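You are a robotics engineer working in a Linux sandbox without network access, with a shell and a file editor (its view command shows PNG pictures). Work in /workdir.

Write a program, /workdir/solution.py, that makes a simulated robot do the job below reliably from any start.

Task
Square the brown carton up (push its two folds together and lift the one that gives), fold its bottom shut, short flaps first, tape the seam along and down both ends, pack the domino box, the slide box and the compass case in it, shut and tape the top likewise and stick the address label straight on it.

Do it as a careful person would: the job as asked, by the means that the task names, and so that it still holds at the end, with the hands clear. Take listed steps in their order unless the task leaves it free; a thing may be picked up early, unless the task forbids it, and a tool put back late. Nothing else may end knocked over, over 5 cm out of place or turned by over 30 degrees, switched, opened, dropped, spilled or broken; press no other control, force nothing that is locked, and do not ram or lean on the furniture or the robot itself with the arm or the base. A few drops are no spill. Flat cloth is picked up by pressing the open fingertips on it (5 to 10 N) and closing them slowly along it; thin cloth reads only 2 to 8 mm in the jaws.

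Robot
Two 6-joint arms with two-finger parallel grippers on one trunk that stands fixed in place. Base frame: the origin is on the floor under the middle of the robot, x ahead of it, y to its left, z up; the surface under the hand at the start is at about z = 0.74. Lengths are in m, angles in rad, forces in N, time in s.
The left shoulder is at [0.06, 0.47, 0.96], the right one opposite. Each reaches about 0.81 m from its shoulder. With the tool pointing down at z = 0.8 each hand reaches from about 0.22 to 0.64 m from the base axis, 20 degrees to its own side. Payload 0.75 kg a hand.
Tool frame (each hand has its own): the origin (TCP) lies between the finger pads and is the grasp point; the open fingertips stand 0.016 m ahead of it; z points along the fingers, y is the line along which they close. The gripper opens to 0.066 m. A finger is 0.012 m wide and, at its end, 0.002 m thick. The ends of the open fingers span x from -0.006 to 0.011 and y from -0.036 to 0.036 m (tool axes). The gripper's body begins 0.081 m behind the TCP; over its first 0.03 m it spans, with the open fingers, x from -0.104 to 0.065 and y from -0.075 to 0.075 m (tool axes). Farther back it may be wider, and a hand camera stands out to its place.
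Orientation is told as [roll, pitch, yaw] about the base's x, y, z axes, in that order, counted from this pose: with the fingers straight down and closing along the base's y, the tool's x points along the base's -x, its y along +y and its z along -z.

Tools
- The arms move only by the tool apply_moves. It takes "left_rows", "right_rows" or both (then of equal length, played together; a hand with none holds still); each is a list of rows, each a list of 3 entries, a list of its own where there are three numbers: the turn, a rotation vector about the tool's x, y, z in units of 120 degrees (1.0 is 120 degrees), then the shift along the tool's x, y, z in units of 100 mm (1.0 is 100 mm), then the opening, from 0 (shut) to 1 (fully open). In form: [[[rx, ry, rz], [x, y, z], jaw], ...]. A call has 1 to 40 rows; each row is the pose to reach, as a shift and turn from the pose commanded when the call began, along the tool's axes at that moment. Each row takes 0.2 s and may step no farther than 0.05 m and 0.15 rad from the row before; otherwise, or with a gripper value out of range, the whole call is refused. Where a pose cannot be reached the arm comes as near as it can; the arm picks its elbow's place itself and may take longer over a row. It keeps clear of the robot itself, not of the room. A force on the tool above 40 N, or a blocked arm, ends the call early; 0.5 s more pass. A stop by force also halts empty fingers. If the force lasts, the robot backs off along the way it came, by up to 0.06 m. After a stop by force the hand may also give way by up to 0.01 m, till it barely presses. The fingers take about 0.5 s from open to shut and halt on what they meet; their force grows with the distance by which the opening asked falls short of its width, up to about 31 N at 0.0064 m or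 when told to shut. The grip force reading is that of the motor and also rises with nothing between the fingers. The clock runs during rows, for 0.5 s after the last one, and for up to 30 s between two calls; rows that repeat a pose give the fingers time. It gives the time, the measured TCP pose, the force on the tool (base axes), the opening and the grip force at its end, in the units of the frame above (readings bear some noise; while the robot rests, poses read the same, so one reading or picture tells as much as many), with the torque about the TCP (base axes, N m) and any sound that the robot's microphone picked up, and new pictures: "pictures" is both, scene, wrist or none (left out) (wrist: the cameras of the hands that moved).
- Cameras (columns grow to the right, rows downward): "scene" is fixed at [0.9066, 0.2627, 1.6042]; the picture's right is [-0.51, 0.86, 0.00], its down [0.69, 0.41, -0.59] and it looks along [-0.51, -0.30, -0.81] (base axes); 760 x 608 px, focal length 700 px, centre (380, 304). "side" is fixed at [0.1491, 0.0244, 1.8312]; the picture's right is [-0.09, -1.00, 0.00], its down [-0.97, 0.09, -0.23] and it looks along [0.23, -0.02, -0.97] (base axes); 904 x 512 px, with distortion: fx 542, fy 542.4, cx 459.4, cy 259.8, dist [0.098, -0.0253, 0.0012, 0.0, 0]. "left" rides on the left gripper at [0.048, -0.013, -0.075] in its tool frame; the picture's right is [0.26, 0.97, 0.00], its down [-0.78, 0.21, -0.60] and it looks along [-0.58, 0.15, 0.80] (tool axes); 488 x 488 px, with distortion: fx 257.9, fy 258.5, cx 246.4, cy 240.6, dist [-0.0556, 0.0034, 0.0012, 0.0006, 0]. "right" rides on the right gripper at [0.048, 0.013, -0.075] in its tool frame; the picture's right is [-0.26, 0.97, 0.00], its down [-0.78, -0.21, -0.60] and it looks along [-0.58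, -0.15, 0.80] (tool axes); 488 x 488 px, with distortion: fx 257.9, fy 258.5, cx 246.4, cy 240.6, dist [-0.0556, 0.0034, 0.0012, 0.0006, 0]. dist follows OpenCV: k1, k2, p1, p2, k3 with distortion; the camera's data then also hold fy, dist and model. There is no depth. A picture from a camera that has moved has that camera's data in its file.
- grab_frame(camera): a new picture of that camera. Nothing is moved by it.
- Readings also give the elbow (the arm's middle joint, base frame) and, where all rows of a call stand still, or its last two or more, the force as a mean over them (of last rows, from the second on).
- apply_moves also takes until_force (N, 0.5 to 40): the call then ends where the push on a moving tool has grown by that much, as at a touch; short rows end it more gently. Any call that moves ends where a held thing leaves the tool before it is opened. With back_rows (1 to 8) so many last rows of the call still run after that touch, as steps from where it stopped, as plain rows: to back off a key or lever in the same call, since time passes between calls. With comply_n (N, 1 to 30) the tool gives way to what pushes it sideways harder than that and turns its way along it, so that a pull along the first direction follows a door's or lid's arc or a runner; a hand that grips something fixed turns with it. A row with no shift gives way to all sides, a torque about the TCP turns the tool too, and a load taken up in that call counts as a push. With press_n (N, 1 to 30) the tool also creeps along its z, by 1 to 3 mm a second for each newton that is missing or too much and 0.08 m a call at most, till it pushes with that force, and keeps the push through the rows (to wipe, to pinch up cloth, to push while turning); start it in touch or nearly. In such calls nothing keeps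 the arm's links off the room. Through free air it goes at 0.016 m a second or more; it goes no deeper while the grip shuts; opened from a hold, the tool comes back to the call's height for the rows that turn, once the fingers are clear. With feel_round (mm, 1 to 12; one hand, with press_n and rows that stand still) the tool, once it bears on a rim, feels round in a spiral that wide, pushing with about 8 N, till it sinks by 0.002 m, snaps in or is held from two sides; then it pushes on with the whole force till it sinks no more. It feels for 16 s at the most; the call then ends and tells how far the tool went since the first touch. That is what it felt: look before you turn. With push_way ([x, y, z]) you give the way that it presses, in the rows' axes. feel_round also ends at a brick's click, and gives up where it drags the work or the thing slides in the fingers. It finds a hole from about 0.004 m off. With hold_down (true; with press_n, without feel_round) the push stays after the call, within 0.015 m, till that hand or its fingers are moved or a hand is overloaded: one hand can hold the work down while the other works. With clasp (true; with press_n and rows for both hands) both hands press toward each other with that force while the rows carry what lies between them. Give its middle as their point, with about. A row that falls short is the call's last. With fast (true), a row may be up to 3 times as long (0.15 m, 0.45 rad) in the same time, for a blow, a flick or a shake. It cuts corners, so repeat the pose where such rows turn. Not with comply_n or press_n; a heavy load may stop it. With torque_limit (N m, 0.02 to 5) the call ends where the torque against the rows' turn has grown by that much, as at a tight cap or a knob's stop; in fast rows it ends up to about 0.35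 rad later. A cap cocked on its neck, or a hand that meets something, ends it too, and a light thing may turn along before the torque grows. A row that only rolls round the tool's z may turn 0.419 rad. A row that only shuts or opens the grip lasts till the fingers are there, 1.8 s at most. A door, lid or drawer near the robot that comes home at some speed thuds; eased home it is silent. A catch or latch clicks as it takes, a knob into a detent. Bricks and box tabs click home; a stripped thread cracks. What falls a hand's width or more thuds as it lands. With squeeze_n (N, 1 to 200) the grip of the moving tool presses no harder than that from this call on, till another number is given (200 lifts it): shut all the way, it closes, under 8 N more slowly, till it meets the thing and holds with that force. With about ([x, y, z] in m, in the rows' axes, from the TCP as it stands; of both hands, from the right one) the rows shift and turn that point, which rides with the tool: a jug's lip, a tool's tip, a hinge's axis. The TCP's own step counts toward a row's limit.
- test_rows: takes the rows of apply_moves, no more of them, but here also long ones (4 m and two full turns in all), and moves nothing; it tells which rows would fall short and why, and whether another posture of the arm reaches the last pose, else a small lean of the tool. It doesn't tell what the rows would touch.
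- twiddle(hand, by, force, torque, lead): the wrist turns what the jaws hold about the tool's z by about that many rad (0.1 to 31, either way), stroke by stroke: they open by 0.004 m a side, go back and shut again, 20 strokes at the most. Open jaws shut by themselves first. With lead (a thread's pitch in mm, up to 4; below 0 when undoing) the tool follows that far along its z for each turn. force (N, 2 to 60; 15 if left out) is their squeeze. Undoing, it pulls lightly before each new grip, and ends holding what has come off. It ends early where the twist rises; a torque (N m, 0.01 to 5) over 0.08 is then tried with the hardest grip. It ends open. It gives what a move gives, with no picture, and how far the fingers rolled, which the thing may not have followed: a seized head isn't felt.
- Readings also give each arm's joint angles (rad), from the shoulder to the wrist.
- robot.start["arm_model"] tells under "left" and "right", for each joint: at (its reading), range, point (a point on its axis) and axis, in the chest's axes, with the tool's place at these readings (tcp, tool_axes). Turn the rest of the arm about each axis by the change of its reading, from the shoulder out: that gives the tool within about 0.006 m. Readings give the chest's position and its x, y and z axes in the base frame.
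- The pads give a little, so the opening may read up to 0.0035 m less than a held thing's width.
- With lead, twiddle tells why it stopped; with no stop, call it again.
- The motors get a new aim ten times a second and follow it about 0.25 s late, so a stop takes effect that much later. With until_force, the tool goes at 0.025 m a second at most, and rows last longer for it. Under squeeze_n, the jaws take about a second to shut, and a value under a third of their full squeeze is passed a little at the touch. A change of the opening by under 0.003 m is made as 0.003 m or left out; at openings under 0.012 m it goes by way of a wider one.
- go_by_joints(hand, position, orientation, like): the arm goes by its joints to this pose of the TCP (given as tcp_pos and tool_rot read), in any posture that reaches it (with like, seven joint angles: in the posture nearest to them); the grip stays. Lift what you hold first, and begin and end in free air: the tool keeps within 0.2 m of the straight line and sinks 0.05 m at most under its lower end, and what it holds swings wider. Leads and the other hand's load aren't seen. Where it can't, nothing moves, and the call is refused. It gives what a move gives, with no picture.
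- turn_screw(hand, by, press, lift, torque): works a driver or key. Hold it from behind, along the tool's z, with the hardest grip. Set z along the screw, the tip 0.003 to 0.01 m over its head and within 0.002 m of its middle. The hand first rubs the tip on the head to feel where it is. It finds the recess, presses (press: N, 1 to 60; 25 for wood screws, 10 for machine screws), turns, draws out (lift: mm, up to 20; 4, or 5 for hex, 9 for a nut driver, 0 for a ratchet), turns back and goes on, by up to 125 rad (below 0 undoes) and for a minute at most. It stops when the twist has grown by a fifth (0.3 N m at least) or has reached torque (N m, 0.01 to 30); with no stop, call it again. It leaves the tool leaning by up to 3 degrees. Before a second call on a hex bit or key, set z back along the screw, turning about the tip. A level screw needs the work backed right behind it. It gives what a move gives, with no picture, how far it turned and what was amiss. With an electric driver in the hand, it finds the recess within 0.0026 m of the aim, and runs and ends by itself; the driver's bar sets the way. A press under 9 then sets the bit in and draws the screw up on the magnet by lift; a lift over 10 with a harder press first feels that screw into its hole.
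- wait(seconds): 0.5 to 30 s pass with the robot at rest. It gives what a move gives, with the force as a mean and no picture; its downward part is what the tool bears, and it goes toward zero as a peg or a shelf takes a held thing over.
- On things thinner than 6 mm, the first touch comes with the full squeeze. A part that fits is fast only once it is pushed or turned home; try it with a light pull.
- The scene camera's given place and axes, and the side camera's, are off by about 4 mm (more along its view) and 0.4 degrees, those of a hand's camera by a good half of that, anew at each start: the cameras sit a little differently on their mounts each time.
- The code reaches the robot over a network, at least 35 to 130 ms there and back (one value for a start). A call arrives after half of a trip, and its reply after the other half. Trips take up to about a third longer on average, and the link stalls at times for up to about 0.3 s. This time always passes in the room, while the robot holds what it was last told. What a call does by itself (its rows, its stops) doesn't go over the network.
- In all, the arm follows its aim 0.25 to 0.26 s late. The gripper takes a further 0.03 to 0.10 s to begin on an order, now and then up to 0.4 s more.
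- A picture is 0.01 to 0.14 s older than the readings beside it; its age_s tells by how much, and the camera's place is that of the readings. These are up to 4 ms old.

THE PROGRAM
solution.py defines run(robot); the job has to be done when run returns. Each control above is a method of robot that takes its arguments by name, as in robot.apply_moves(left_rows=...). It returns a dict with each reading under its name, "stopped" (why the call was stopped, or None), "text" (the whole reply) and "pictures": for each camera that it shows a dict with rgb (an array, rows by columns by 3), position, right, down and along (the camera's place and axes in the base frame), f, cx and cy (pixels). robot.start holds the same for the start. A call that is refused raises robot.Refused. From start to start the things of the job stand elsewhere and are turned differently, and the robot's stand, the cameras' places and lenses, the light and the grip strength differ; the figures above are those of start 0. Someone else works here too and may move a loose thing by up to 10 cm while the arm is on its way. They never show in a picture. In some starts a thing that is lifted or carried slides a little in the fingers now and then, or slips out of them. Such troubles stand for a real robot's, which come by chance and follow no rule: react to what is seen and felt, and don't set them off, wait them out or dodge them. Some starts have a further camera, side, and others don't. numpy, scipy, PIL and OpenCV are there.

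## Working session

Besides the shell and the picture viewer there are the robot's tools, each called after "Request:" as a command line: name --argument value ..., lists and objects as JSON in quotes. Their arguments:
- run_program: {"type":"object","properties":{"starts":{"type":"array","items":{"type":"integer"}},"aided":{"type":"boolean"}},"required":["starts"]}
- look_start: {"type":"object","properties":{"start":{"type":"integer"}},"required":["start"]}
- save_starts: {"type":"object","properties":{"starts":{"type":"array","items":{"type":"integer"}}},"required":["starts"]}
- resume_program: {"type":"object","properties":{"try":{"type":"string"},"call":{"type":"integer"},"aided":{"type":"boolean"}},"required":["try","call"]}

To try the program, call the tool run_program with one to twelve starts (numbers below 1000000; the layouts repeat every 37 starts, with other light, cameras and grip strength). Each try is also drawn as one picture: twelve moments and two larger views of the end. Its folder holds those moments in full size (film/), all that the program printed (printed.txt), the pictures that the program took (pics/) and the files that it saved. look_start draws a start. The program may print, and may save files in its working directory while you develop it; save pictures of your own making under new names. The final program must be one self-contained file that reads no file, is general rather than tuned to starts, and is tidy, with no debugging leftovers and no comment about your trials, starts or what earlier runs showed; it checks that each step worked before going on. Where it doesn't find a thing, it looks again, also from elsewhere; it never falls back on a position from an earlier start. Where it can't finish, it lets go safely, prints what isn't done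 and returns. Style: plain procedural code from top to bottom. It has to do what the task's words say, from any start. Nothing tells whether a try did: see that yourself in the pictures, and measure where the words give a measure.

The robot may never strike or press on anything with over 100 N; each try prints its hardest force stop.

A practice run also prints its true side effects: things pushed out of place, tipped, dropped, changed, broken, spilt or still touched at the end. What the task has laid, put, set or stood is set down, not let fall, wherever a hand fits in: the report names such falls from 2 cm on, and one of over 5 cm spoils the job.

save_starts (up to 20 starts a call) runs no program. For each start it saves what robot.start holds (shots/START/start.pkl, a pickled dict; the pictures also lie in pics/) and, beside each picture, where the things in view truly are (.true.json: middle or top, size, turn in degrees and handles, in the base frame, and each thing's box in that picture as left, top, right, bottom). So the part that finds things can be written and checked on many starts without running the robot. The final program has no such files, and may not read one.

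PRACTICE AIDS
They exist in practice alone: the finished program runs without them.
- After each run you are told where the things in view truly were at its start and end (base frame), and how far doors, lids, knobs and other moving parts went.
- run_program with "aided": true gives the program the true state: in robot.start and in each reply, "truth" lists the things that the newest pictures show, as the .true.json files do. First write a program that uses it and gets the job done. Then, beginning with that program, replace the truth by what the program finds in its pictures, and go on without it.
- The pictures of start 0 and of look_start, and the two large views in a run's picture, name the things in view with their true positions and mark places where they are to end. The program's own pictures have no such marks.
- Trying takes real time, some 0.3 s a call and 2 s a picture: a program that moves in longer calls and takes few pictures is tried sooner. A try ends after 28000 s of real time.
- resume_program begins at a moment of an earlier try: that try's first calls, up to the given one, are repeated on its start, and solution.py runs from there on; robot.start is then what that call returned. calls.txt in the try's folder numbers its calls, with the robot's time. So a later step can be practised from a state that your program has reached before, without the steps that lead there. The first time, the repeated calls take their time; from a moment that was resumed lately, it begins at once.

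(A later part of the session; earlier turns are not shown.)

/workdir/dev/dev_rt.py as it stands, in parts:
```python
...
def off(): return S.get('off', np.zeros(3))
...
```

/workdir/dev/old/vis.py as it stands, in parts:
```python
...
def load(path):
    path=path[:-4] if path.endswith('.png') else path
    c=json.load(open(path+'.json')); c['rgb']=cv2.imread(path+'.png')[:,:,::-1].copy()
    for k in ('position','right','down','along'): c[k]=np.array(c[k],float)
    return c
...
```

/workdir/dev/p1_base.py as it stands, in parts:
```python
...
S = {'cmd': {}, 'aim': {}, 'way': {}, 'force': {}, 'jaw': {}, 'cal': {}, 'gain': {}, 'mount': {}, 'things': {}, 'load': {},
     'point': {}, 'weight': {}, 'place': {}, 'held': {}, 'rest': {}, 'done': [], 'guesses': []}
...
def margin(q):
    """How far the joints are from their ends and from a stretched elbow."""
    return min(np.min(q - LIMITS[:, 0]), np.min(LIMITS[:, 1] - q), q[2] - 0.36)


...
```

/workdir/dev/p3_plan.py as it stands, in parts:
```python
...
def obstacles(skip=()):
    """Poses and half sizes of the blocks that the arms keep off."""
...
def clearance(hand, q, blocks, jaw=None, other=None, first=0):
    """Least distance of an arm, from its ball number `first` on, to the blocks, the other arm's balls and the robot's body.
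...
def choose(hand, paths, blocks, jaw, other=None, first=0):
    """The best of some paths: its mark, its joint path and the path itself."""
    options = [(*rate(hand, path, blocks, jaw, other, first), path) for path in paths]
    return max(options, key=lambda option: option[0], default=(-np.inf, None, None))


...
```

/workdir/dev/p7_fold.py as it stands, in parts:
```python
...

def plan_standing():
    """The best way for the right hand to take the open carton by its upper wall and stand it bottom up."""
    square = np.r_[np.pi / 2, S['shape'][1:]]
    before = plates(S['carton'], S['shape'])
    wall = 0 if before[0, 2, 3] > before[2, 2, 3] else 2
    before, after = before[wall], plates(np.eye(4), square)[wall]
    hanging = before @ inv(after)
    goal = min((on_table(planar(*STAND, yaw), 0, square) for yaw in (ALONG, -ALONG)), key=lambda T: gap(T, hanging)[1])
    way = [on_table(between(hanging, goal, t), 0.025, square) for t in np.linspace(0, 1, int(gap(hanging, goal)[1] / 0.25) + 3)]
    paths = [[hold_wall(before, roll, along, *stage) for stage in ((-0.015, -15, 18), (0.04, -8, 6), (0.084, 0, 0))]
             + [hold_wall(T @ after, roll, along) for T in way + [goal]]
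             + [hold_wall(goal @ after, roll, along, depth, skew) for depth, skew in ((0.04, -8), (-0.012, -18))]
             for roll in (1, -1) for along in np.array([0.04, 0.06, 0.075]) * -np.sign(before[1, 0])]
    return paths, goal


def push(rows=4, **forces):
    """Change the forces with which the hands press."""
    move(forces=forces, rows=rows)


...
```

```bash
cd /workdir/dev; cat p8_tape.py; cat build.py; cat /tmp/hf.py
```

```text
# ------------------------------------------------ turning the carton about

CORNER = np.array([LENGTH / 2 + CARD, BREADTH / 2 + CARD])


def round_edge(point, out, up, lean, roll, back=0.0):
    """Open jaws astride an edge of the carton; the fingers lean from along the edge (0) to square on it (90 degrees)."""
    a = np.radians(lean)
    return tip(point + (back - 0.033 + 0.006 * abs(np.cos(a))) * out, frame(-out * np.sin(a) - up * np.cos(a), roll * np.cross(up, out)))


def turn_carton(place, yaw):
    """Take the carton by two opposite edges and slide it to a place, with its seam at this yaw."""
    goal = planar(*place, yaw - ALONG, deck()[2, 3])

    def way():
        return [between(deck(), goal, t) for t in np.linspace(0, 1, int(gap(deck(), goal)[1] / 0.2) + 3)]

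    def prepare():
        paths = []
        for hand in HANDS:
            point, out, options = np.r_[-SIGN[hand] * CORNER[::-1], -0.022], -SIGN[hand] * unit(X + Y), []
            for lean, roll in [(lean, roll) for lean in (20, 30, 40, 55) for roll in (1, -1)]:
                H, off_ = round_edge(point, out, Z, lean, roll), shifted(round_edge(point, out, Z, lean, roll, 0.025), 0.02 * Z)
                if any(clearance(hand, q, S['things']['carton'], 1, first=14) > 0.006 for q in postures(hand, deck() @ H)):
                    options.append([deck() @ off_] + [T @ H for T in way()] + [goal @ off_])
            paths.append(enter(hand, options, obstacles(['carton']), 1))
        return paths

    for _ in range(3):
        distance, angle = gap(deck(), goal)
        if distance < 0.012 and angle < 0.06:
            return
        paths, start = meet_carton(prepare), deck()
        holds_ = [inv(start) @ path[1] for path in paths]
        move(*(path[1] for path in paths), step=0.008)
        for T in way():
            force = 6 * T[:3, :3] @ unit(np.r_[CORNER[::-1], 0])
            move(*(T @ H for H in holds_), forces={'left': -force, 'right': force}, step=0.012, angle=0.06, rows=4)
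        push(left=np.zeros(3), right=np.zeros(3))
        move(*(goal @ inv(start) @ path[0] for path in paths), step=0.012)
        note_carton(goal @ inv(start) @ S['carton'])
        find_carton((1,) + (6,) * 8)
    raise Failed('the carton does not turn')


def turn_over():
    """Clasp the carton by two opposite edges and roll it about its diagonal onto its bottom."""
    slant = np.arctan2(CORNER[1], CORNER[0])
    goal = planar(*SITE, slant, TABLE + 0.078 + CARD)

    def way():
        start = deck() @ pose([0, 0, -0.078], turn(-slant * Z))
        middle = planar(*(start[:2, 3] + SITE) / 2, 0, 0.98)
        rise, sink = ([(T, 0), (shifted(T, 0.03 * Z), 0), (between(shifted(T, (0.98 - T[2, 3]) * Z), middle, 0.4), 0.6)] for T in (start, goal))
        return [(T, 0, k) for T, k in rise] + [(middle, a, 1) for a in range(0, 181, 15)] + [(T, 180, k) for T, k in sink[::-1]]

    def clasp(hand, roll, T, rolled, share, back=0.0):
        out = rot(Y, rolled) @ turn((slant - np.pi / 4) * Z) @ (-SIGN[hand] * Y)
        lean = 50 + 40 * share
        return T @ round_edge(-SIGN[hand] * np.linalg.norm(CORNER) * Y, out, rot(Y, rolled) @ Z, lean if rolled < 90 else 180 - lean, roll, back)

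    def prepare():
        return [enter(hand, [[clasp(hand, roll, *way()[0], 0.04)] + [clasp(hand, roll, *stage) for stage in way()]
                             + [clasp(hand, roll, *way()[-1], 0.04)] for roll in (1, -1)], obstacles(['carton']), 1) for hand in HANDS]

    if S['carton'][2, 2] < 0:
        return
    glance()
    clear_zone(site_zone())
    paths, stages = meet_carton(prepare), way()
    S['guesses'] = [(goal @ pose(R=rot(Y, 180)) @ inv(stages[0][0]) @ S['carton'], S['shape'])]
    move(*(path[1] for path in paths), step=0.008)
    for first, last in ((0, 0), (1, 1), (2, 2), (3, 3), (4, 15), (16, 16), (17, 17), (18, 18)):
        force = 6 * stages[last][0][:3, 1]
        move(*(path[first + 1:last + 2] for path in paths), forces={'left': -force, 'right': force}, step=0.012, angle=0.08,
             rows=4 if first == last else 2)
    peek()  # DEV
    push(left=np.zeros(3), right=np.zeros(3))
    move(*(path[-1] for path in paths), step=0.012)
    note_carton(*S['guesses'][0])
    find_carton((1,) + (6,) * 8)


# ------------------------------------------------------------------ taping

ROLLER, RADIUS = np.array([0.141, -0.05, 0]), 0.0125
END = LENGTH / 2 + CARD + RADIUS - 0.001
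# How the hand holds the gun: the TCP in the gun's frame, then the gun's swing, twist and roll between the fingers.
GUN_HUNG = np.array([-0.063, -0.017, -0.012, np.radians(47), 0, 0])
GUN_PLATE = np.array([[x, y, z] for x, y in ((-0.024, 0.012), (0.075, 0.012), (0.147, -0.045), (0.141, -0.058), (-0.024, -0.04))
                      for z in (-0.028, -0.025)])
GUN_BALLS = np.array([[x, -0.017, 0, 0.018] for x in np.arange(-0.14, -0.03, 0.025)]
                     + [[*corner, 0.024] for corner in drum(0.036, 0.0085, 0.032, -0.008, 0.008).reshape(9, -1, 3)[:, :2].reshape(-1, 3)]
                     + [[x, y, z, 0.017] for x, y in ((0.10, -0.03), (0.125, -0.025), (0.137, -0.046)) for z in (-0.014, 0.014)]
                     + [[x, -0.038, -0.027, 0.012] for x in np.arange(-0.02, 0.1, 0.025)])


def gun_grip(grasp):
    return pose(grasp[:3], turn(-grasp[4] * Z) @ turn(-grasp[3] * Y) @ turn(grasp[5] * X) @ GUN_GRASP[:3, :3])


def load_gun(grasp):
    G = inv(gun_grip(grasp))
    S['grasp'], S['point']['right'] = grasp, apply(G, ROLLER)
    S['load']['right'] = np.c_[apply(G, GUN_BALLS[:, :3]), GUN_BALLS[:, 3]]
    S['weight']['right'] = (apply(G, [0.02, 0, 0]), 3.4)


def see_gun(twist):
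    """Note how the gun lies between the fingers, given about how far it is twisted. Gives its twist in degrees."""
    check(width('right') > 0.012, 'the tape gun has slipped out of the hand')
    T, views = tool('right'), look(*fixed_cameras(), 'right')
    *fixed, own = [v['T'] for v in views]
    expected = np.r_[S['grasp'][:4], np.radians(twist), 0]

    def fit(change, doubt, windows):
        x, spread, counts = refine(views, lambda x: (shifted(T, x[6:]) @ inv(gun_grip(x[:6])))[None],
                                   silhouette(KINDS['tape gun'][1] + [(GUN_PLATE, None)]), np.r_[expected + change, 0, 0, 0],
                                   doubt + [0.003] * 3, windows + [12, 8, 5, 3, 3], lambda x: fixed + [shifted(own, x[6:])])
        report_gun(views, x[:6], spread, counts)  # DEV
        return counts[:, 0].sum() / (counts[:, 1].sum() + 20), x[:6]

    best = fit(0, [0.005, 0.0015, 0.003, 0.025, 0.05, 0.015], [16])
    for change in (0, [0.015, 0, 0, 0, 0, 0], [-0.015, 0, 0, 0, 0, 0], [0.012, 0, 0.02, 0, 0, 0], [0, 0, 0, -0.15, 0, 0]):
        if best[0] < 0.4:
            share, grasp = fit(change, [0.006, 0.002, 0.006, 0.06, 0.06, 0.02], [24])
            best = (share, grasp) if share > best[0] + 0.05 else best
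    load_gun(best[1] if best[0] > 0.25 else expected)
    return np.degrees(S['grasp'][4])


def rolling(s, z, lean, twist):
    """Tool pose with the gun's roller at s along the seam and z over the deck; the gun leans the way that it goes.

    Twisted backward, the gun tips over a finger's edge and so loses some of its swing. On the near end it strays toward
    the hand, and is set on a little to the other side."""
    a, x = np.radians(lean), 0.01 * (s > 0 > z)
    R = np.column_stack([[0, -np.sin(a), -np.cos(a)], [0, -np.cos(a), np.sin(a)], -X])
    swing_ = S['grasp'][3] + 0.9 * np.radians(min(twist + 1, 0))
    return deck() @ pose([x, s, z] - R @ ROLLER, R) @ gun_grip(np.r_[S['grasp'][:3], swing_, np.radians(twist), S['grasp'][5]])


def plan_seam():
    stages = [(-0.15, 0.03, 12, 0), (-0.14, -0.042, 0, 0), (-END, 0, 0, 6), (-0.105, 0, 0, 8), (-0.105, 0.02, 20, 3), (0, 0.005, 20, 3),
              (0.135, 0, 20, 3), (0.132, 0, 64, 0), (0.11, -0.05, 62, -7), (0.15, -0.05, 34, -6)]
    return rate('right', [rolling(*stage) for stage in stages], obstacles(['carton']), None)


def take_gun():
    """Take the gun by its handle and let it swing down against the hand; ease the grip where it sticks on its way."""
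    _, *arc = approach('right', 'tape gun', plan_gun, 0.8)
    move(right=arc[0], step=0.015)
    settle(right=arc[0])
    grip(right=0, rest=5)
    check(holds('right', 0.022), 'the tape gun is not between the fingers')
    move(right=arc[1:], step=0.012)
    note_held('right', 'tape gun', None)
    load_gun(GUN_HUNG)
    move(right=shifted(arc[-1], 0.04 * Z))
    see_gun(0)
    for force in (20, 14):
        if S['grasp'][3] < np.radians(42):
            squeeze('right', force, 2)
            squeeze('right', FULL, 2)
            load_gun(GUN_HUNG)
            see_gun(0)
    log('  seam', plan_seam()[0])  # DEV
    check(np.all(np.abs(S['grasp'] - GUN_HUNG)[:4] < [0.015, 0.01, 0.01, 0.12]), 'the tape gun does not hang as it should')


def put_gun():
    """Set the gun down in its place, roller first, and let it swing flat."""
    gun = S['berth']
    mark, q, (above, *arc) = plan_gun(shifted(gun, gun[:3, :3] @ np.maximum((S['grasp'] - GUN_HUNG)[:3] * [1, 0, 1], [-1, 0, 0])))
    check(q is not None, 'the tape gun can not be put back')
    travel('right', nearest('right', shifted(arc[-1], 0.03 * Z), q[-1]), None, 0.015)
    move(right=arc[:1:-1], step=0.012)
    unload('right')
    note_thing('tape gun', gun)
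    move(right=arc[1::-1], step=0.008)
    settle(right=arc[0])
    grip(right=0.8)
    move(right=above, step=0.02)
    find_thing('tape gun', look(*fixed_cameras(), 'right'), [(gun[:2, 3], 0.1)])


def roll_to(s, z, lean, twist, along=0.0, down=0.0, **options):
    """Move the roller to a place on its track, pressing along the seam and down with these forces."""
    move(right=rolling(s, z, lean, twist), forces={'right': along * deck()[:3, 1] - down * Z}, **{'step': 0.005, 'angle': 0.05, **options})
    gun_truth('%4.0f %4.0f %2.0f %4.1f F%.1f' % (1000 * s, 1000 * z, lean, twist, along + down))  # DEV


def hold_flaps():
    """Press both long flaps shut with the left hand's fingers, one on each side of the seam."""
    def prepare():
        paths = [[deck() @ tip([0, 0.01, z], rot(Z, -swing_) @ frame(rot(X, -lean) @ -Z, -X)) for z in (0.075, 0.03, 0.003)]
                 for lean, swing_ in ((55, 0), (52, 15))]
        return [enter('left', paths, obstacles(['carton']), 1, 0.008)]

    (path,) = meet_carton(prepare)
    move(left=path[1:], step=0.008)
    push(left=-20 * Z)
    set_flaps(upper_flaps()[:2], [90, 90])
    see_carton((1,) + (1,) * 8)


def hold_beside():
    """Shift the left hand from the seam to the far flap, out of the gun's way."""
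    move(left=shifted(aimed('left'), 0.025 * Z + 0.03 * deck()[:3, 1]), forces={'left': np.zeros(3)}, rows=4)
    path = enter('left', [[deck() @ tip([0.058, 0.03, z], frame(rot(Y, 52) @ -Z, Y)) for z in (0.028, 0.003)]], obstacles(['carton']), 0, 0.008)
    move(left=path[1], step=0.008)
    push(left=-20 * Z)


def tape_far_end():
    """Press the roller on the far end till the tape takes, and roll it up. Gives the force that this took.

    Pressing on an end twists the gun in the fingers by about a degree for each newton."""
    roll_to(-0.138, -0.04, 0, 0, step=0.012)
    settle(0.002, right=rolling(-0.138, -0.04, 0, 0))
    listen()
    for k, force in enumerate((4, 5, 6, 7)):
        roll_to(-END, 0.0015 * k - 0.04, 0, force, force, rows=3)
        if 'rip' in listen():
            break
    roll_to(-END, -0.027, 0, force + 1, force + 1)
    roll_to(-END, -0.001, 0, force + 1, force + 1)
    check('rip' in listen(), 'the tape does not take on the far end')
    return force


def tape_along():
    """Take the roller over the far edge, find the tape's end there, and roll along the seam."""
    roll_to(-END - 0.002, 0, 0, 3, rows=5)
    roll_to(-END - 0.002, 0.012, 6, 2.5)
    roll_to(-0.12, 0.02, 14, 2.5)
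    roll_to(-0.105, 0.02, 20, 2.5)
    sounds = listen()
    for s in (-0.104, -0.115, -0.125):
        roll_to(s, RADIUS, 20, 2.5, down=8, rows=5)
        roll_to(-0.056, RADIUS, 20, 2.5, down=8)
        heard_ = listen()
        sounds += heard_
        if 'rip' in heard_:
            break
    hold_beside()
    roll_to(0.06, RADIUS, 20, 3, down=8, step=0.006)
    sounds += listen()
    roll_to(0.105, RADIUS, 20, 3, down=8, step=0.006)
    roll_to(0.134, RADIUS, 20, 3, down=7, step=0.004)
    last = listen()
    check('rip' in last and 'snap' not in sounds + last, 'the tape does not run along the seam')


def tape_near_end(force):
    """Meet the near end below its edge, press till the tape is heard to go on, roll down and tip the blade on."""
    roll_to(0.133, 0.004, 20, 0, rows=4)
    roll_to(0.133, 0.004, 64, -1, step=0.007)
    twist = see_gun(-1)
    mark('near')  # DEV
    roll_to(0.133, -0.013, 64, twist)
    settle(0.002, 2, right=rolling(0.133, -0.013, 64, twist))
    roll_to(END, -0.013, 63, twist, -3, rows=4)
    roll_to(END, -0.013, 62, -2, -force, rows=4)
    for k in range(4):
        for z in (0.005 * k - 0.014, -0.028):
            roll_to(END, z, 62, 0.5 - force, -force - k / 2, rows=3)
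        sounds = listen()
        if 'rip' in sounds:
            break
    check('rip' in sounds and 'snap' not in sounds, 'the tape does not go on down the near end')
    for z in (-0.038, -0.048, -0.04):
        roll_to(END, z, 60, 0.5 - force, -force - k / 2 - 0.5)
    for lean in (46, 38, 33, 29, 25, 21):
        roll_to(END + 0.0002 * (60 - lean), -0.04, lean, 1 - force, 3 - force, angle=0.04)
        if 'snap' in listen():
            break
    log('  CUT', lean, k, force)  # DEV
    roll_to(0.15, -0.04, 36, -4)
    roll_to(0.14, 0.05, 45, -4, step=0.008)


def lay_tape():
    """Lay one strip up the far end, along the seam and down the near end."""
    hold_flaps()
    q = plan_seam()[1]
    check(q is not None, 'the tape gun does not reach the seam')
    travel('right', q[0], None, 0.012)
    see_gun(0)
    mark('wall')  # DEV
    force = tape_far_end()
    tape_along()
    tape_near_end(min(force + 2, 7))
    move(left=shifted(aimed('left'), 0.05 * Z + 0.03 * deck()[:3, 0]), right=rolling(0.05, 0.09, 45, -4), forces={'left': np.zeros(3)}, rows=4)
    see_gun(-3)


def turn_for_taping():
    glance()
    clear_zone(site_zone())
    turn_carton(SITE, TURNED)


def tape_seam():
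    seam = 'bottom seam' if S['carton'][2, 2] > 0 else 'top seam'
    if seam not in S['done']:
        turn_for_taping()
        take_gun()
        lay_tape()
        S['done'].append(seam)
        put_gun()
    find_carton((1,) + (3,) * 8)
    keep('tape', pack_views(look(*fixed_cameras(), *HANDS)))  # DEV
    if np.any(S['shape'][upper_flaps()[:2] - 3] < np.radians(80)):
        S['done'].remove(seam)
        raise Failed('the tape does not hold the flaps down')
"""build.py LAST [RUN FIRST] [x=EXP.py] [noside]: solution.py from the parts; runs steps FIRST..LAST"""
import sys, glob, base64, pickle, zlib
d='/workdir/dev/'; a=sys.argv[1:]
exp=[x[2:] for x in a if x.startswith('x=')]; without=('side',) if 'noside' in a else (); a=[x for x in a if not x.startswith('x=') and x!='noside']
src=''.join(open(f).read() for f in sorted(glob.glob(d+'p[0-9]*.py')))+open(d+'dev_rt.py').read()+''.join(open(d+x).read() for x in exp)
blob=None; first=0
if len(a)>1:
    run=(glob.glob('/workdir/runs/%s_*'%a[1]) or glob.glob('/workdir/runs/%s'%a[1].replace(':','_start')))[0]; first=int(a[2]) if a[2].isdigit() else 0
    raw=open(run+'/mark_%s.pkl'%a[2],'rb').read(); blob=base64.b64encode(zlib.compress(raw)).decode()
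    print('resume',run.split('/')[-1],'call',pickle.loads(raw)['n'])
src+='\n\ndef run(robot):\n    dev_run(robot, %d, %s, %r, %r)\n'%(first,a[0],blob,without)
compile(src,'s','exec'); open('/workdir/solution.py','w').write(src)
exec(open('/workdir/dev/off.py').read())
opts=((55,0),(52,15),(50,0),(50,25),(46,0),(46,20),(55,30))
print(opts)
for d in sorted(glob.glob('/workdir/runs/088_*')):
    S.clear(); S.update(pickle.load(open(d+'/mark_4.pkl','rb'))); st=choose('right',plan_standing()[0],obstacles(['carton']),0.5)[0]
    if not os.path.exists(d+'/mark_12.pkl'): print(d[-8:],'%.2f'%st); continue
    S.clear(); S.update(pickle.load(open(d+'/mark_12.pkl','rb'))); out=[]
    load_gun(GUN_HUNG); S['aim']['right']=plan_seam()[1][0]
    qs=follow('right',[rolling(-0.105,0.02,20,3),rolling(-0.05,RADIUS,20,2.5)],plan_seam()[1][4]); gun=loaded_balls('right',qs[-1])
    for lean,sw in opts:
        path=[deck() @ tip([0, 0.01, z], rot(Z, -sw) @ frame(rot(X, -lean) @ -Z, -X)) for z in (0.075, 0.03, 0.003)]
        m,q=rate('left',path,obstacles(['carton']),1)
        C,R=loaded_balls('left',q[-1],1); out.append('%.2f/%.0f'%(m,1000*np.min(cdist(C,gun[0])-R[:,None]-gun[1])))
    print(d[-8:],'%.2f'%st,*out)
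```

```bash
cd /workdir/dev; cat dev_rt.py; cat p2t_things.py; cat p5_carton.py
```

```text
# ---- DEV runtime
import sys, pickle, base64, time, traceback
np.set_printoptions(precision=4, suppress=True, linewidth=220)
def log(*a, **k):
    with open('log.txt', 'a') as f: print(*a, file=f, **k)
def after_call(name, r):
    S['n'] = S.get('n', 0) + 1
    if name != 'grab_frame': LINK.pop('truth', None)
    if r.get('truth') is not None: LINK.setdefault('truth', {}).update({t['name']: t for t in r['truth']})
    if name == 'grab_frame': return
    s = '#%d t=%.0f' % (S['n'], r['time_s'])
    for h in HANDS:
        if h in S['aim'] and LINK.get('was' + h) is not S['aim'][h]:
            LINK['was' + h] = S['aim'][h]
            M, C = tool(h), aimed(h)
            LINK.setdefault('raw', []).append((h, joints(h), S['cmd'][h], r[h + '_wrist_force'], r[h + '_ft_torque'], S['aim'][h]))
            s += ' | %s %s e%s r%s F%s w%.1f g%.0f' % (h[0], np.round(M[:3, 3], 3), np.round((M[:3, 3] - C[:3, 3]) * 1000).astype(int), np.round(np.degrees(rotvec(M[:3, :3] @ C[:3, :3].T)), 1), np.round(r[h + '_wrist_force']).astype(int), r[h + '_width'] * 1000, r[h + '_gripper_force'])
    if r['stopped']: s += ' STOP ' + str(r['stopped'])[:110]
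    extra = [l for l in r['text'].split('\n') if not l.startswith(('stops so far', 'stopped in', 'left_', 'right_', 'chest', 'time_s', 'left joints', 'right joints'))]
    for l in extra:
        if l.startswith('heard'): LINK.setdefault('heard', []).append(l[7:])
    if LINK.get('quiet') == 2: extra = [l for l in extra if not l.startswith('heard') or 'crack' in l or 'thud' in l]
    if not LINK.get('quiet') or r['stopped'] or extra: log(' '.join(s.split()), *extra)
def mark(name):
    log('== MARK', name, S.get('n', 0))
    S['last'] = {k: v for k, v in LINK['last'].items() if k not in ('pictures', 'truth')}
    pickle.dump(S, open('mark_%s.pkl' % name, 'wb'))
def show(*names):
    T = LINK.get('truth', {})
    now = lambda n: '%.0f' % T['brown carton ' + n]['now'] if 'brown carton ' + n in T else '?'
    for n, t in T.items():
        if any(k in n for k in names) and 'now' not in t and 'centre' in t and n != 'brown carton': log('     T', n, t['centre'], 'yaw', t['yaw'], 'tilt', t['tilt'], t['foot_top_z'])
    if 'carton' in names and T:
        t = T.get('brown carton')
        log('     C', *([t['centre'], 'yaw', t['yaw'], 'tilt', t['tilt']] if t else []), 'corner', now('left wall'), now('right wall'), *[e + ' ' + ','.join(now('%s %s flap' % (w, e)) for w in ('front', 'right', 'back', 'left')) for e in ('bottom', 'top')])
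def peek(*names, cam='side'):
    v = look(cam); show('carton', *names); return v[0]
def keep(name, x):
    LINK['kept'] = LINK.get('kept', 0) + 1
    pickle.dump(x, open('keep_%03d_%s.pkl' % (S.get('n', 0), name), 'wb'))
def true_carton():
    """carton frame from the truth: front wall's middle, and flap pivots"""
    T = LINK.get('truth', {}); g = lambda n: T.get('brown carton ' + n)
    out = {}
    for k, n in enumerate(['front', 'right', 'back', 'left']):
        for e, (end, off) in enumerate((('bottom', 4), ('top', 8))):
            t = g('%s %s flap' % (n, end))
            if t: out[off + k] = (np.array(t['centre']), t['now'])
    return out
def report_carton(views, T, shape, spread, counts):
    P = plates(T, shape); tr = true_carton(); e = ''
    if tr:
        C = np.array([c for c, a in tr.values()]) + off()
        E = min((np.array([P[k - k % 4 + (k + r) % 4][:3, 3] for k in tr]) - C for r in (0, 2)), key=lambda E: np.abs(E).sum()) * 1000
        e = 'err %s dev %s' % (np.round(E.mean(0)).astype(int), np.round(np.abs(E - E.mean(0)).max(0)).astype(int))
    log('  FIT', np.round(T[:3, 3], 3), 'yaw %.0f' % np.degrees(yaw_of(T)), ','.join('%.0f' % a for a in np.degrees(shape)), '%.2f' % (counts[:, 0].sum() / (counts[:, 1].sum() + 20)), ' '.join('%d/%d' % tuple(c) for c in counts), e)
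def heard():
    h = LINK.pop('heard', []); return ','.join(h)
TRUE_NAME = {'tape gun': 'blue tape gun', 'label': 'address label'}
def report_thing(name, views, place, spread, counts):
    t = LINK.get('truth', {}).get(TRUE_NAME.get(name, name)); e = ''
    if t: e = 'err %s %.1f' % (np.round((place[:2] - t['centre'][:2] - off()[:2]) * 1000, 1), (np.degrees(place[2]) - t['yaw'] + 90) % 180 - 90 if name in BOXES else (np.degrees(place[2]) - t['yaw'] + 180) % 360 - 180)
    log('  THING %-12s' % name, np.round(place[:2], 3), '%.0f' % np.degrees(wrap(place[2])), e, 'spread', np.round(spread[:2] * 1000, 1), ' '.join('%d/%d' % tuple(c) for c in counts))
def off(): return S.get('off', np.zeros(3))
def note_offset(place):
    t = LINK.get('truth', {}).get('brown carton')
    if LINK.get('truth'): S['off'] = np.zeros(3)
    if t:
        S['off'] = np.r_[apply(planar(*place), [-0.075, 0, 0])[:2] - t['centre'][:2], 0]; log('OFF', S['off'] * 1000, 'yaw', round(np.degrees(place[2]) - t['yaw'], 1))
def pack_views(views): return dict(views=[{k: (x.astype(np.float16) if k == 'rgb' else x) for k, x in v.items() if k != 'soft'} for v in views], truth=LINK.get('truth'), S={k: x for k, x in S.items() if k != 'last'})
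def true_pose(name):
    t = LINK.get('truth', {}).get(TRUE_NAME.get(name, name))
    return t
def report_held(name, hand, G, views, spread, counts):
    t = true_pose(name); e = ''; T = tool(hand) @ inv(G)
    if t:
        e = 'err(tool) %s' % np.round(tool(hand)[:3, :3].T @ (T[:3, 3] - t['centre'] - off()) * 1000, 1)
        if 'handles' in t:
            v = tool(hand)[:3, :3].T @ (np.array(t['centre']) - t['handles'][0]); e += ' true lam %.1f' % np.degrees(np.arctan2(v[2], v[0]))
    log('  HELD', name, np.round(G[:3, 3] * 1000, 1), 'lam %.1f' % np.degrees(np.arctan2(G[0, 2], abs(G[0, 0]))), e, 'spread', np.round(spread[[0, 2, 4]] * [1000, 1000, 57], 1), ' '.join('%d/%d' % tuple(c) for c in counts))
    keep('held', dict(pack_views(views), G=G, name=name, hand=hand, T=tool(hand)))
def report_gun(views, g, spread, counts):
    t = true_pose('tape gun'); T = tool('right') @ inv(gun_grip(g)); e = ''; D = inv(deck())
    if t:
        c, h = apply(inv(T), t['centre'] + off()), apply(inv(T), t['handles'][0] + off())
        v = c - h; yaw = np.arctan2(v[1], v[0]) - np.arctan2(0.017, 0.093); pit = np.arctan2(-v[2], np.hypot(v[0], v[1]))
        e = 'true %s' % np.round(apply(D @ T @ pose(c, turn([0, 0, yaw]) @ turn([0, pit, 0])), ROLLER) * 1000).astype(int)
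    x = (D @ T)[:3, 0]
    log('  GUN', np.round(g[:3] * 1000).astype(int), np.degrees(g[3:]).round(1), 'at', np.round(apply(D @ T, ROLLER) * 1000).astype(int), e, 'lean %.0f' % np.degrees(np.arctan2(-x[1], -x[2])),
        'F', np.round(D[:3, :3] @ LINK['last']['right_wrist_force']).astype(int), 'w%.1f' % (1000 * width('right')), ' '.join('%d/%d' % tuple(c) for c in counts), heard())
    keep('gun', dict(pack_views(views), g=g, T=tool('right')))
def dev_run(robot, first, last, resume=None, without=()):
    import zlib
    LINK.update(quiet=2, without=without)
    try:
        if resume:
            S.update(pickle.loads(zlib.decompress(base64.b64decode(resume)))); LINK.update(robot=robot, last=robot.start)
            if not isinstance(S['rest'], dict): S['rest'] = {'tape gun': S['rest']}
            if 'tape gun' in S['place']: S.setdefault('home', S['place']['tape gun'])
            if 'left_tcp_pos' not in robot.start: LINK['last'] = S['last']
        else: begin(robot)
        if 'experiment' in globals(): return experiment(robot)
        for k in range(first, last + 1):
            t0 = time.time(); persist(STEPS[k][1]); h = heard()
            log('STEP', k, STEPS[k][0], 'done t=%.0f' % LINK['last']['time_s'], 'real %.0f' % (time.time() - t0), h[:80]); mark(str(k + 1))
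    except Exception as e:
        log('FAIL', traceback.format_exc()[-700:]); print('FAIL', repr(e)[:200])
        try: look(*fixed_cameras(), *HANDS); show('carton')
        except Exception: pass
def gun_truth(what):
    if 'off' not in S: return log('  ', what, heard())
    look('scene'); t = true_pose('tape gun')
    if not t: return log('  ', what, heard())
    T = tool('right') @ inv(gun_grip(S['grasp'])); D = inv(deck())
    c, h = apply(inv(T), t['centre'] + off()), apply(inv(T), t['handles'][0] + off())
    v = c - h; yaw = np.arctan2(v[1], v[0]) - np.arctan2(0.017, 0.093); pit = np.arctan2(-v[2], np.hypot(v[0], v[1]))
    W = D @ T @ pose(c, turn([0, 0, yaw]) @ turn([0, pit, 0]))
    log('  ', what, np.round(apply(W, ROLLER) * 1000).astype(int), 'tw %.1f p %.1f' % (np.degrees(yaw + S['grasp'][4]), np.degrees(pit)), 'tilt', t['tilt'], 'F', np.round(D[:3, :3] @ LINK['last']['right_wrist_force']).astype(int), 'w%.1f' % (1000 * width('right')), heard())


# -------------------------------------------------------- the other things

def tinted(low, high, least, light=0.12):
    """Test for a range of hues (degrees) with some saturation and brightness."""
    def colour(rgb):
        h, s, v = hsv(rgb)
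        return ((h - low) % 360 < high - low) & (s > least) & (v > light)
    return colour


def is_white(rgb):
    _, s, v = hsv(rgb)
    return (s < 0.17) & (v > 0.6)


def is_slate(rgb):
    return (rgb[..., 2] > 0.93 * rgb[..., 0]) & (rgb[..., 2] > 0.9 * rgb[..., 1]) & (hsv(rgb)[2] < 0.55)


def cuboid(middle, half, rounding=0.0):
    """Corners of a block whose edges may be rounded."""
    ways = np.array([unit(np.array(w) + 1e-9) for w in np.ndindex(3, 3, 3) if max(w) == 2]) if rounding else np.zeros((1, 3))
    signs = np.array(list(np.ndindex(2, 2, 2))) * 2 - 1
    return (middle + signs[:, None] * (np.subtract(half, rounding) + rounding * ways)).reshape(-1, 3)


def drum(x, y, radius, low, high):
    return np.array([[x + radius * np.cos(a), y + radius * np.sin(a), z] for a in np.radians(np.arange(0, 360, 10)) for z in (low, high)])


BOXES = {'domino box': (np.array([0.0625, 0.026, 0.018]), tinted(85, 165, 0.35)),
         'slide box': (np.array([0.05, 0.0275, 0.018]), tinted(41, 70, 0.45)),
         'compass case': (np.array([0.035, 0.028, 0.015]), tinted(335, 374, 0.3))}
# Against nothing but card, a lid is known by its hue even where it glares.
LIDS = {'domino box': tinted(85, 165, 0.1, 0.2), 'slide box': tinted(43, 70, 0.2, 0.4), 'compass case': tinted(335, 374, 0.15, 0.25)}
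is_blue, is_tape = tinted(195, 240, 0.3), tinted(18, 44, 0.58)
LABEL = np.array([0.031, 0.0475, 0.0001])

# Each thing: the height of its origin over the table, its coloured solids, and the blocks to keep off.
# The gun's x runs from its handle to its roller, the label's y into its feeder.
KINDS = {name: (half[2], [(cuboid(0, half), colour)], [(np.eye(4), half)]) for name, (half, colour) in BOXES.items()}
KINDS['tape gun'] = (0.029, [(drum(0.036, 0.0085, 0.054, -0.024, 0.024), is_tape), (drum(0.036, 0.0085, 0.036, 0, 0.025), is_blue),
                             (cuboid([-0.093, -0.017, 0], [0.06, 0.011, 0.016], 0.006), is_blue)],
                     [(pose([0.036, 0.0085, 0], rot(Z, a)), np.array([0.054, 0.0224, 0.029])) for a in (0, 45, 90, 135)]
                     + [(pose([-0.085, -0.017, -0.006]), np.array([0.07, 0.012, 0.023])),
                        (pose([0.115, -0.035, 0]), np.array([0.04, 0.028, 0.029]))])
KINDS['label'] = (0.075, [(cuboid(0, LABEL), is_white), (cuboid([0, 0.037, -0.0375], [0.06, 0.055, 0.0365]), is_slate)],
                  [(pose([0, 0.035, -0.0375]), np.array([0.06, 0.059, 0.0375])), (np.eye(4), LABEL)])


def enters(eye, points, hull):
    """Whether the rays to the points go through a convex solid on their way."""
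    start, slope = hull.equations[:, :3] @ eye + hull.equations[:, 3], (points - eye) @ hull.equations[:, :3].T
    share = -start / np.where(np.abs(slope) < 1e-12, 1e-12, slope)
    return np.where(slope < 0, share, 0).max(1) < np.where(slope >= 0, share, 0.985).min(1).clip(max=0.985)


def silhouette(parts):
    """The outline function of a body that is made of convex solids. Those without a colour come last and only hide the others."""
    hulls, tests = [ConvexHull(corners) for corners, _ in parts], [test for _, test in parts if test]

    def outline(poses, v, window):
        eye, found = apply(inv(poses[0]), v['T'][:3, 3]), []
        for k, hull in enumerate(hulls[:len(tests)]):
            facing = hull.equations[:, :3] @ eye + hull.equations[:, 3] > 0
            for face, side in zip(*np.nonzero(facing[:, None] & ~facing[hull.neighbors])):
                a, b = hull.points[np.delete(hull.simplices[face], side)]
                count = int(np.linalg.norm(b - a) / max(0.002, 3 * np.linalg.norm(a - eye) / v['f'][0]) + 0.6)
                out = unit(np.cross(b - a, a - eye))
                out *= np.sign(out @ (a - hull.points.mean(0)))
                found += [np.r_[k, a + (i + 0.5) / count * (b - a), out, unit(b - a)] for i in range(count)]
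        kind, local, outward, along = np.split(np.reshape(found, (-1, 10)), [1, 4, 7], 1)
        points = apply(poses[0], local)
        keep = inside(v, project(v, points), 2) & ((points - v['T'][:3, 3]) @ v['T'][:3, 2] > 0.01) & ~behind_arms(v, points)
        for k, hull in enumerate(hulls):
            keep &= (kind[:, 0] == k) | ~enters(eye, local, hull)
        if 'carton' in S['things']:
            keep &= hits(v['T'][:3, 3], points, *S['things']['carton']).min(1) > 1

        def colour(rgb):
            return np.choose(kind[keep].astype(int), [test(rgb) for test in tests])

        return np.zeros(keep.sum(), int), local[keep], outward[keep], along[keep], colour

    return outline


def note_thing(name, T):
    S['place'][name] = T
    S['things'][name] = ([T @ P for P, _ in KINDS[name][2]], [half for _, half in KINDS[name][2]])


def fit_thing(name, views, centre, reach):
    """Look for a thing within reach of a place on the table; gives its pose, or None."""
    height, parts, _ = KINDS[name]
    layers = [(v, colour_votes(v, colour), [corners + height * Z for corners, own in parts if own is colour])
              for v in views for colour in dict.fromkeys(colour for _, colour in parts)]
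    yaws = np.radians(np.arange(0, 180 if name in BOXES else 360, 12))
    x, y, yaw, _ = search(layers, centre, reach, yaws, 0.006)
    x, y, yaw, _ = search(layers, np.array([x, y]), 0.015, yaw + np.radians(np.arange(-12, 13, 3)), 0.003)
    return sharpen(name, views, planar(x, y, yaw, TABLE + height))


def sharpen(name, views, T, rise=0.0):
    """Fit a thing to its edges, at a height that may be off by about `rise`; gives its pose, or None if they aren't there."""
    parts = KINDS[name][1]
    place, spread, counts = refine(views, lambda x: planar(*x)[None], silhouette(parts[:1] if name == 'label' else parts),
                                   [*T[:2, 3], yaw_of(T), T[2, 3]], [0.003 if rise else 0.01] * 2 + [0.15, rise], [10, 5, 4, 3])
    report_thing(name, views, place, spread, counts)  # DEV
    if spread[:2].max() < 0.002 and is_seen(counts):
        return planar(*place)


def is_seen(counts):
    """Whether some camera has found enough of the edges that it should see."""
    found, shown = counts.T
    return np.any((found > 20) & (found > 0.45 * shown))


# ------------------------------------------------------ finding the carton

def note_carton(T, shape=None):
    S['carton'] = T
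    if shape is not None:
        S['shape'] = np.array(shape, float)
    S['things']['carton'] = (plates(T, S['shape']), PLATES)


def on_table(T, lift=0.0, shape=None):
    lowest = block_corners(plates(T, S['shape'] if shape is None else shape), PLATES)[..., 2].min()
    return shifted(T, (TABLE + lift - lowest) * Z)


def fit_carton(views, T, shape, doubt, reach=0.0):
    """Fit the carton's pose, and its shape within the doubt (degrees) about each angle; with a reach, search for it first."""
    lower, upper = (slice(5, 9), slice(1, 5))[::1 if T[2, 2] > 0 else -1]
    doubt = np.array(doubt, float)
    if abs(T[2, 2]) > 0.9:
        doubt[lower] = 0.5 * (shape[lower] < 1)
        doubt[upper][1::2] *= shape[upper][::2].max() < 1.4
    if reach:
        solids = block_corners(plates(T, shape), PLATES) - np.r_[T[:2, 3], TABLE]
        layers = [(v, colour_votes(v, is_card), solids) for v in views if v['name'] not in HANDS]
        x, y, yaw, _ = search(layers, T[:2, 3], reach, np.radians(np.arange(-44, 45, 4)), 0.005)
        T = pose([x, y, T[2, 3]], turn(yaw * Z) @ T[:3, :3])

    def placed(x):
        return pose(T[:3, 3] + x[:3], turn(x[3:6]) @ T[:3, :3])

    sigma = np.r_[0.01, 0.01, 0.0015, 0.008, 0.008, 0.06, np.radians(doubt)]
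    x, spread, counts = refine(views, lambda x: plates(placed(x), x[6:]), carton_outline, np.r_[np.zeros(6), shape], sigma,
                               [16, 12, 8, 5, 3, 3])
    report_carton(views, placed(x), x[6:], spread, counts)  # DEV
    return counts[:, 0].sum() / (counts[:, 1].sum() + 20), placed(x), x[6:]


def flap_support(v, votes, poses, flap):
    """How well a picture bears a flap out: by its edges, and by card where it is and nothing else would be."""
    T, eye = poses[flap], v['T'][:3, 3]
    body, *edges, colour = carton_outline(poses, v, 4)
    own = (body == flap) & (np.abs(edges[0][:, 1] + np.sign(7.5 - flap) * FLAP / 2) > 0.015)
    local, outward, along = (a[own] @ T[:3, :3].T for a in edges)
    pixels, _, found, shown = find_edges(v, local + T[:3, 3], outward, along, colour, 4)
    miss = np.linalg.norm(pixels - project(v, local + T[:3, 3]), axis=1)
    face = apply(T, lattice((-1, 1), (-1, 1), 0, 10) * (PLATES[flap] - 0.005))
    others, pixels = hits(eye, face, np.delete(poses, flap, 0), np.delete(PLATES, flap, 0)).min(1), project(v, face)
    card = sample(votes, pixels) * inside(v, pixels) * (others > 1)
    area = np.where(np.isinf(others), card, np.minimum(card, 0)).sum() * abs(unit(eye - T[:3, 3]) @ T[:3, 2])
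    return np.sum(found * np.exp(-(miss / 3) ** 2)) - 0.3 * shown.sum() + area


def read_flaps(views):
    """Try all angles for each upper flap, and note those that the pictures bear out best."""
    votes = [colour_votes(v, is_card) for v in views]
    for flap in upper_flaps():
        angles, scores = np.r_[np.degrees(S['shape'][flap - 3]), -20:100:4], []
        for angle in angles:
            poses = plates(S['carton'], np.where(np.arange(9) == flap - 3, np.radians(angle), S['shape']))
            scores.append(sum(flap_support(v, seen, poses, flap) for v, seen in zip(views, votes)))
        log('   flap', flap, *['%d:%.0f' % (angles[k], scores[k]) for k in [0, *np.argsort(scores)[:-4:-1]]])  # DEV
        if max(scores) > scores[0] + 6:
            set_flaps([flap], [angles[np.argmax(scores)]])


def free_hands():
    return [hand for hand in HANDS if hand not in S['load']]


def see_carton(doubt=(2,) + (4,) * 8, guesses=(), flaps=False):
    """Look at the carton from where the hands are and note how it is. Gives the share of its edges that were found."""
    views = look(*fixed_cameras(), *free_hands())
    best = fit_carton(views, S['carton'], S['shape'], doubt)
    for T, shape in [(S['carton'], S['shape']), *guesses]:
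        if best[0] < (0.7 if guesses else 0.55):
            best = max(best, fit_carton(views, T, shape, doubt, 0.13), key=lambda fit: fit[0])
    keep('fit', pack_views(views))  # DEV
    if flaps and best[0] > 0.25:
        note_carton(*best[1:])
        read_flaps(views)
        best = fit_carton(views, S['carton'], S['shape'], doubt)
    if best[0] > 0.35:
        note_carton(*best[1:])
    return best[0]


def find_carton(doubt=(6,) + (6,) * 8, guesses=(), flaps=False):
    """Stand back and look at the carton from both sides."""
    for distance in (0.36, 0.45):
        watch(S['carton'][:3, 3], free_hands(), distance)
        if see_carton(doubt, guesses, flaps) > 0.35:
            return
    raise Failed('the carton is not as it should be')


def meet_carton(prepare, doubt=(2,) + (4,) * 8):
    """Let the hands go to the carton and look at it; begin anew where it has been moved. Gives the hands' paths."""
    for _ in range(4):
        before = S['carton']
        paths = prepare()
        if see_carton(doubt) < 0.3:
            find_carton()
            continue
        distance, angle = gap(before, S['carton'])
        if distance < 0.012 and angle < 0.08:
            change = S['carton'] @ inv(before)
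            change = planar(*(S['carton'] - planar(0, 0, yaw_of(change)) @ before)[:2, 3], yaw_of(change), 0)
            return [[change @ T for T in path] for path in paths]
    raise Failed('the carton does not stay in place')


def deck():
    """Frame on the middle of the carton's upper opening: x across it away from the robot, y along it to the left."""
    T = S['carton']
    return pose(T[:3, 3] + (HEIGHT / 2 + CARD / 2) * Z, frame(Z, T[:3, 0] * np.sign(T[:3, 0] @ [-0.5, 1, 0])))


def upper_flaps():
    """Plate numbers of the upper flaps: near, far, right and left."""
    normals = plates(S['carton'], S['shape'])[:4, :3, 2] @ deck()[:3, :2]
    return (4 if S['carton'][2, 2] > 0 else 8) + np.c_[normals.argmin(0), normals.argmax(0)].ravel()


def set_flaps(flaps, angles):
    shape = S['shape'].copy()
    shape[np.array(flaps) - 3] = np.radians(angles)
    note_carton(S['carton'], shape)


def around(*touched):
    """The obstacles without these plates of the carton."""
    poses, halves = obstacles(['carton'])
    return tuple(np.concatenate([a, np.delete(b, touched, 0)]) for a, b in zip((poses, halves), S['things']['carton']))
```

```bash
cd /workdir/dev; cat > /tmp/su.py <<'E'
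exec(open('/workdir/dev/off.py').read())
for d in sorted(glob.glob('/workdir/runs/088_*')):
    S.clear(); S.update(pickle.load(open(d+'/mark_4.pkl','rb')))
    m,q,path=choose('right',plan_standing()[0],obstacles(['carton']),0.5)
    print(d[-8:],'%.2f'%m,S['carton'][:3,3].round(3),np.degrees(S['shape'][0]).round(), ' '.join('%.0f/%.2f'%(1000*clearance('right',x,obstacles(['carton']),0.5),min(margin(x),abs(x[4])-0.1)) for x in q[:6]), np.round(path[0][:3,3],3))
E
python3 /tmp/su.py; cat dry.py | head -80
```

```text
8_start0 0.38 [ 0.461 -0.029  0.818] 83.0 17/0.84 33/0.65 21/0.52 45/0.59 85/0.76 85/0.86 [ 0.307 -0.1    0.899]
_start10 0.41 [ 0.466 -0.027  0.818] 82.0 40/0.73 38/0.71 38/0.56 59/0.64 85/0.81 85/0.76 [ 0.325 -0.135  0.899]
8_start2 -0.01 [ 0.454 -0.029  0.816] 83.0 0/0.84 28/0.66 7/0.53 36/0.61 83/0.78 83/0.89 [ 0.299 -0.113  0.897]
_start20 0.16 [ 0.449 -0.025  0.818] 83.0 8/0.84 32/0.67 14/0.54 41/0.62 85/0.78 85/0.89 [ 0.295 -0.11   0.899]
_start21 0.21 [ 0.425 -0.029  0.818] 83.0 10/0.64 29/0.73 12/0.59 38/0.68 86/0.86 86/0.81 [ 0.287 -0.139  0.898]
_start26 0.30 [ 0.455 -0.025  0.817] 83.0 14/0.85 31/0.66 17/0.53 43/0.61 82/0.77 82/0.87 [ 0.301 -0.113  0.899]
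_start30 0.38 [ 0.457 -0.029  0.817] 82.0 27/0.84 31/0.66 25/0.52 48/0.60 86/0.77 86/0.87 [ 0.305 -0.118  0.898]
_start33 0.33 [ 0.467 -0.026  0.818] 84.0 15/0.84 32/0.65 20/0.52 44/0.59 84/0.76 84/0.87 [ 0.312 -0.11   0.899]
_start38 0.31 [ 0.459 -0.027  0.817] 83.0 14/0.84 32/0.67 19/0.53 44/0.61 85/0.77 85/0.87 [ 0.308 -0.117  0.899]
_start53 0.17 [ 0.429 -0.026  0.818] 84.0 8/0.69 30/0.71 11/0.58 37/0.66 86/0.84 86/0.82 [ 0.29  -0.133  0.898]
8_start6 0.25 [ 0.453 -0.026  0.817] 84.0 12/0.84 29/0.65 15/0.52 41/0.60 85/0.77 85/0.88 [ 0.299 -0.111  0.898]
8_start8 0.35 [ 0.46  -0.026  0.817] 83.0 16/0.82 30/0.67 19/0.53 43/0.61 85/0.78 85/0.88 [ 0.308 -0.116  0.898]
exec(open('/workdir/dev/sim.py').read())
def layout(s):
    T={}
    for k in starts():
        if k%37==s:
            for n,t in things(k).items(): T.setdefault(n,t)
    return T
def flat_of(T):
    if 'brown carton' in T: c=T['brown carton']; a=np.radians(c['yaw']); p=np.array(c['centre'][:2])
    else:
        c=T['brown carton front top flap']; a=np.arctan2(c['axis'][1],c['axis'][0]); p=np.array(c['pivot'][:2])-0.048*np.array([-np.sin(a),np.cos(a)])
    return np.r_[p+0.075*np.array([np.cos(a),np.sin(a)]),a]
def P_(t): return planar(*t['centre'][:2],np.radians(t['yaw']),t['centre'][2])
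def see_carton(*a,**k): return 1
def look(*a): return [None]
def glance(): pass
def settle(*a,**k): pass
def peek(*a,**k): pass
def watch_gun(*a): pass
def pack_views(v): return {}
def sharpen(*a): return None
def see_gun(t): return t
def gun_truth(*a): pass
def mark(*a): pass
def listen(): return 'rip snap' if sys._getframe(1).f_locals.get('lean') else 'rip'
def see_label(r): return np.array([-0.034,0,0,0.1])
def holds(*a): return True
def check_box(h): pass
_in=in_carton
def in_carton(n):
    try: _in(n)
    except TypeError: pass
    return True
_of=open_folds
def open_folds(F,first,slide):
    for a in (2,12,28,45,65,92): move(*at_folds(F,a,slide*np.clip(1.3*(a-28)/64,0,1)))
    return True
def find_thing(name,views,regions):
    T=S['place'].get(name, S['rest'].get(name))
    if name=='tape gun': T=pose([*regions[0][0],T[2,3]],T[:3,:3])
    note_thing(name,T); return T
LINES=[]
def log(*a,**k): LINES.append(' '.join(map(str,a)))
S0=pickle.dumps(S)
exec(os.environ.get("SET",""))
for s in map(int,sys.argv[2:]):
    S.clear(); S.update(pickle.loads(S0)); r=fake_at('009','cal'); S['place']={}; LINK['quiet']=2; LINES.clear(); T=layout(s); t0=time.time()
    for h in HANDS: S['force'].setdefault(h,np.zeros(3))
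    S['things']={'board':([pose([0.74, 0, 0.84], rot(Y, 30))], [np.array([0.07, 0.4, 0.2])])}
    T.setdefault('blue tape gun',{'centre':[0.45,T['compass case']['centre'][1]+0.15,0.769],'yaw':10})
    for n in KINDS: note_thing(n,P_(T[TRUE_NAME.get(n,n)]))
    note_carton(lying(*flat_of(T),FLAT[0]),FLAT); S['home']=S['place']['tape gun']
    feet = np.vstack([block_corners(*b).reshape(-1, 3)[:, :2] for n, b in S['things'].items() if n != 'board']); S['table']=feet.min(0),feet.max(0); S['berth']=S['home']
    try:
        for k in range(2,15): STEPS[k][1](); LINES.append('STEP %d'%k)
        res='ok'
    except Failed as e: res='step %d %s'%(k,traceback.format_exc()[-330:] if sys.argv[1]=='v' else e)
    M={}
    for l in LINES:
        w=l.split()
        if w[:1]==["enter"]: M[w[1][0]+"-"+w[2]]=min(M.get(w[1][0]+"-"+w[2],9),float(w[3]))
        if w[:1]==["seam"]: M["seam"]=min(M.get("seam",9),float(w[1]))
    low=["%s:%.2f"%kv for kv in M.items() if kv[1]<float(os.environ.get("LOW",0.1))]
    low+=[' '.join(l.split()[1:]) for l in LINES if l.startswith('  SHIFT') and os.environ.get('SH')]
    print(s,res,'t=%.0f'%r.t,'cpu %.0f'%(time.time()-t0),*low)
    if sys.argv[1]=='v': print(' | '.join(' '.join(l.split()) for l in LINES).replace('enter ',''))
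```

```bash
cd /workdir/dev; cat > /tmp/su.py <<'E'
exec(open('/workdir/dev/off.py').read())
import inspect
src=open('/workdir/dev/p7_fold.py').read()
a=src.index('def plan_standing'); b=src.index('def push(')
for st in ('((-0.015, -15, 18), (0.04, -8, 6), (0.084, 0, 0))','((-0.015, -15, 28), (0.04, -8, 12), (0.084, 0, 0))','((-0.015, -22, 24), (0.04, -14, 11), (0.084, 0, 0))','((-0.015, -25, 28), (0.04, -15, 12), (0.084, 0, 0))'):
  exec(src[a:b].replace('((-0.015, -15, 18), (0.04, -8, 6), (0.084, 0, 0))',st)); out=[]
  for d in sorted(glob.glob('/workdir/runs/088_*')):
    S.clear(); S.update(pickle.load(open(d+'/mark_4.pkl','rb')))
    m,q,path=choose('right',plan_standing()[0],obstacles(['carton']),0.5)
    out.append('%.2f'%m)
    if d.endswith('start2'): o=' '.join('%.0f/%.2f'%(1000*clearance('right',x,obstacles(['carton']),0.5),min(margin(x),abs(x[4])-0.1)) for x in q[:6])
  print(st,*out,'|',o)
E
python3 /tmp/su.py
```

```text
((-0.015, -15, 18), (0.04, -8, 6), (0.084, 0, 0)) 0.38 0.41 -0.01 0.16 0.21 0.30 0.38 0.33 0.31 0.17 0.25 0.35 | 0/0.84 28/0.66 7/0.53 36/0.61 83/0.78 83/0.89
((-0.015, -15, 28), (0.04, -8, 12), (0.084, 0, 0)) 0.43 0.41 0.15 0.31 0.24 0.38 0.38 0.43 0.41 0.22 0.32 0.41 | 20/0.78 12/0.84 27/0.72 7/0.53 36/0.61 83/0.78
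((-0.015, -22, 24), (0.04, -14, 11), (0.084, 0, 0)) 0.43 0.40 0.14 0.31 0.23 0.37 0.37 0.43 0.41 0.21 0.32 0.40 | 10/0.77 26/0.74 26/0.64 7/0.53 36/0.61 83/0.78
((-0.015, -25, 28), (0.04, -15, 12), (0.084, 0, 0)) 0.43 0.40 0.14 0.31 0.23 0.37 0.37 0.43 0.41 0.21 0.32 0.40 | 17/0.68 11/0.81 26/0.76 28/0.64 7/0.53 36/0.61
```

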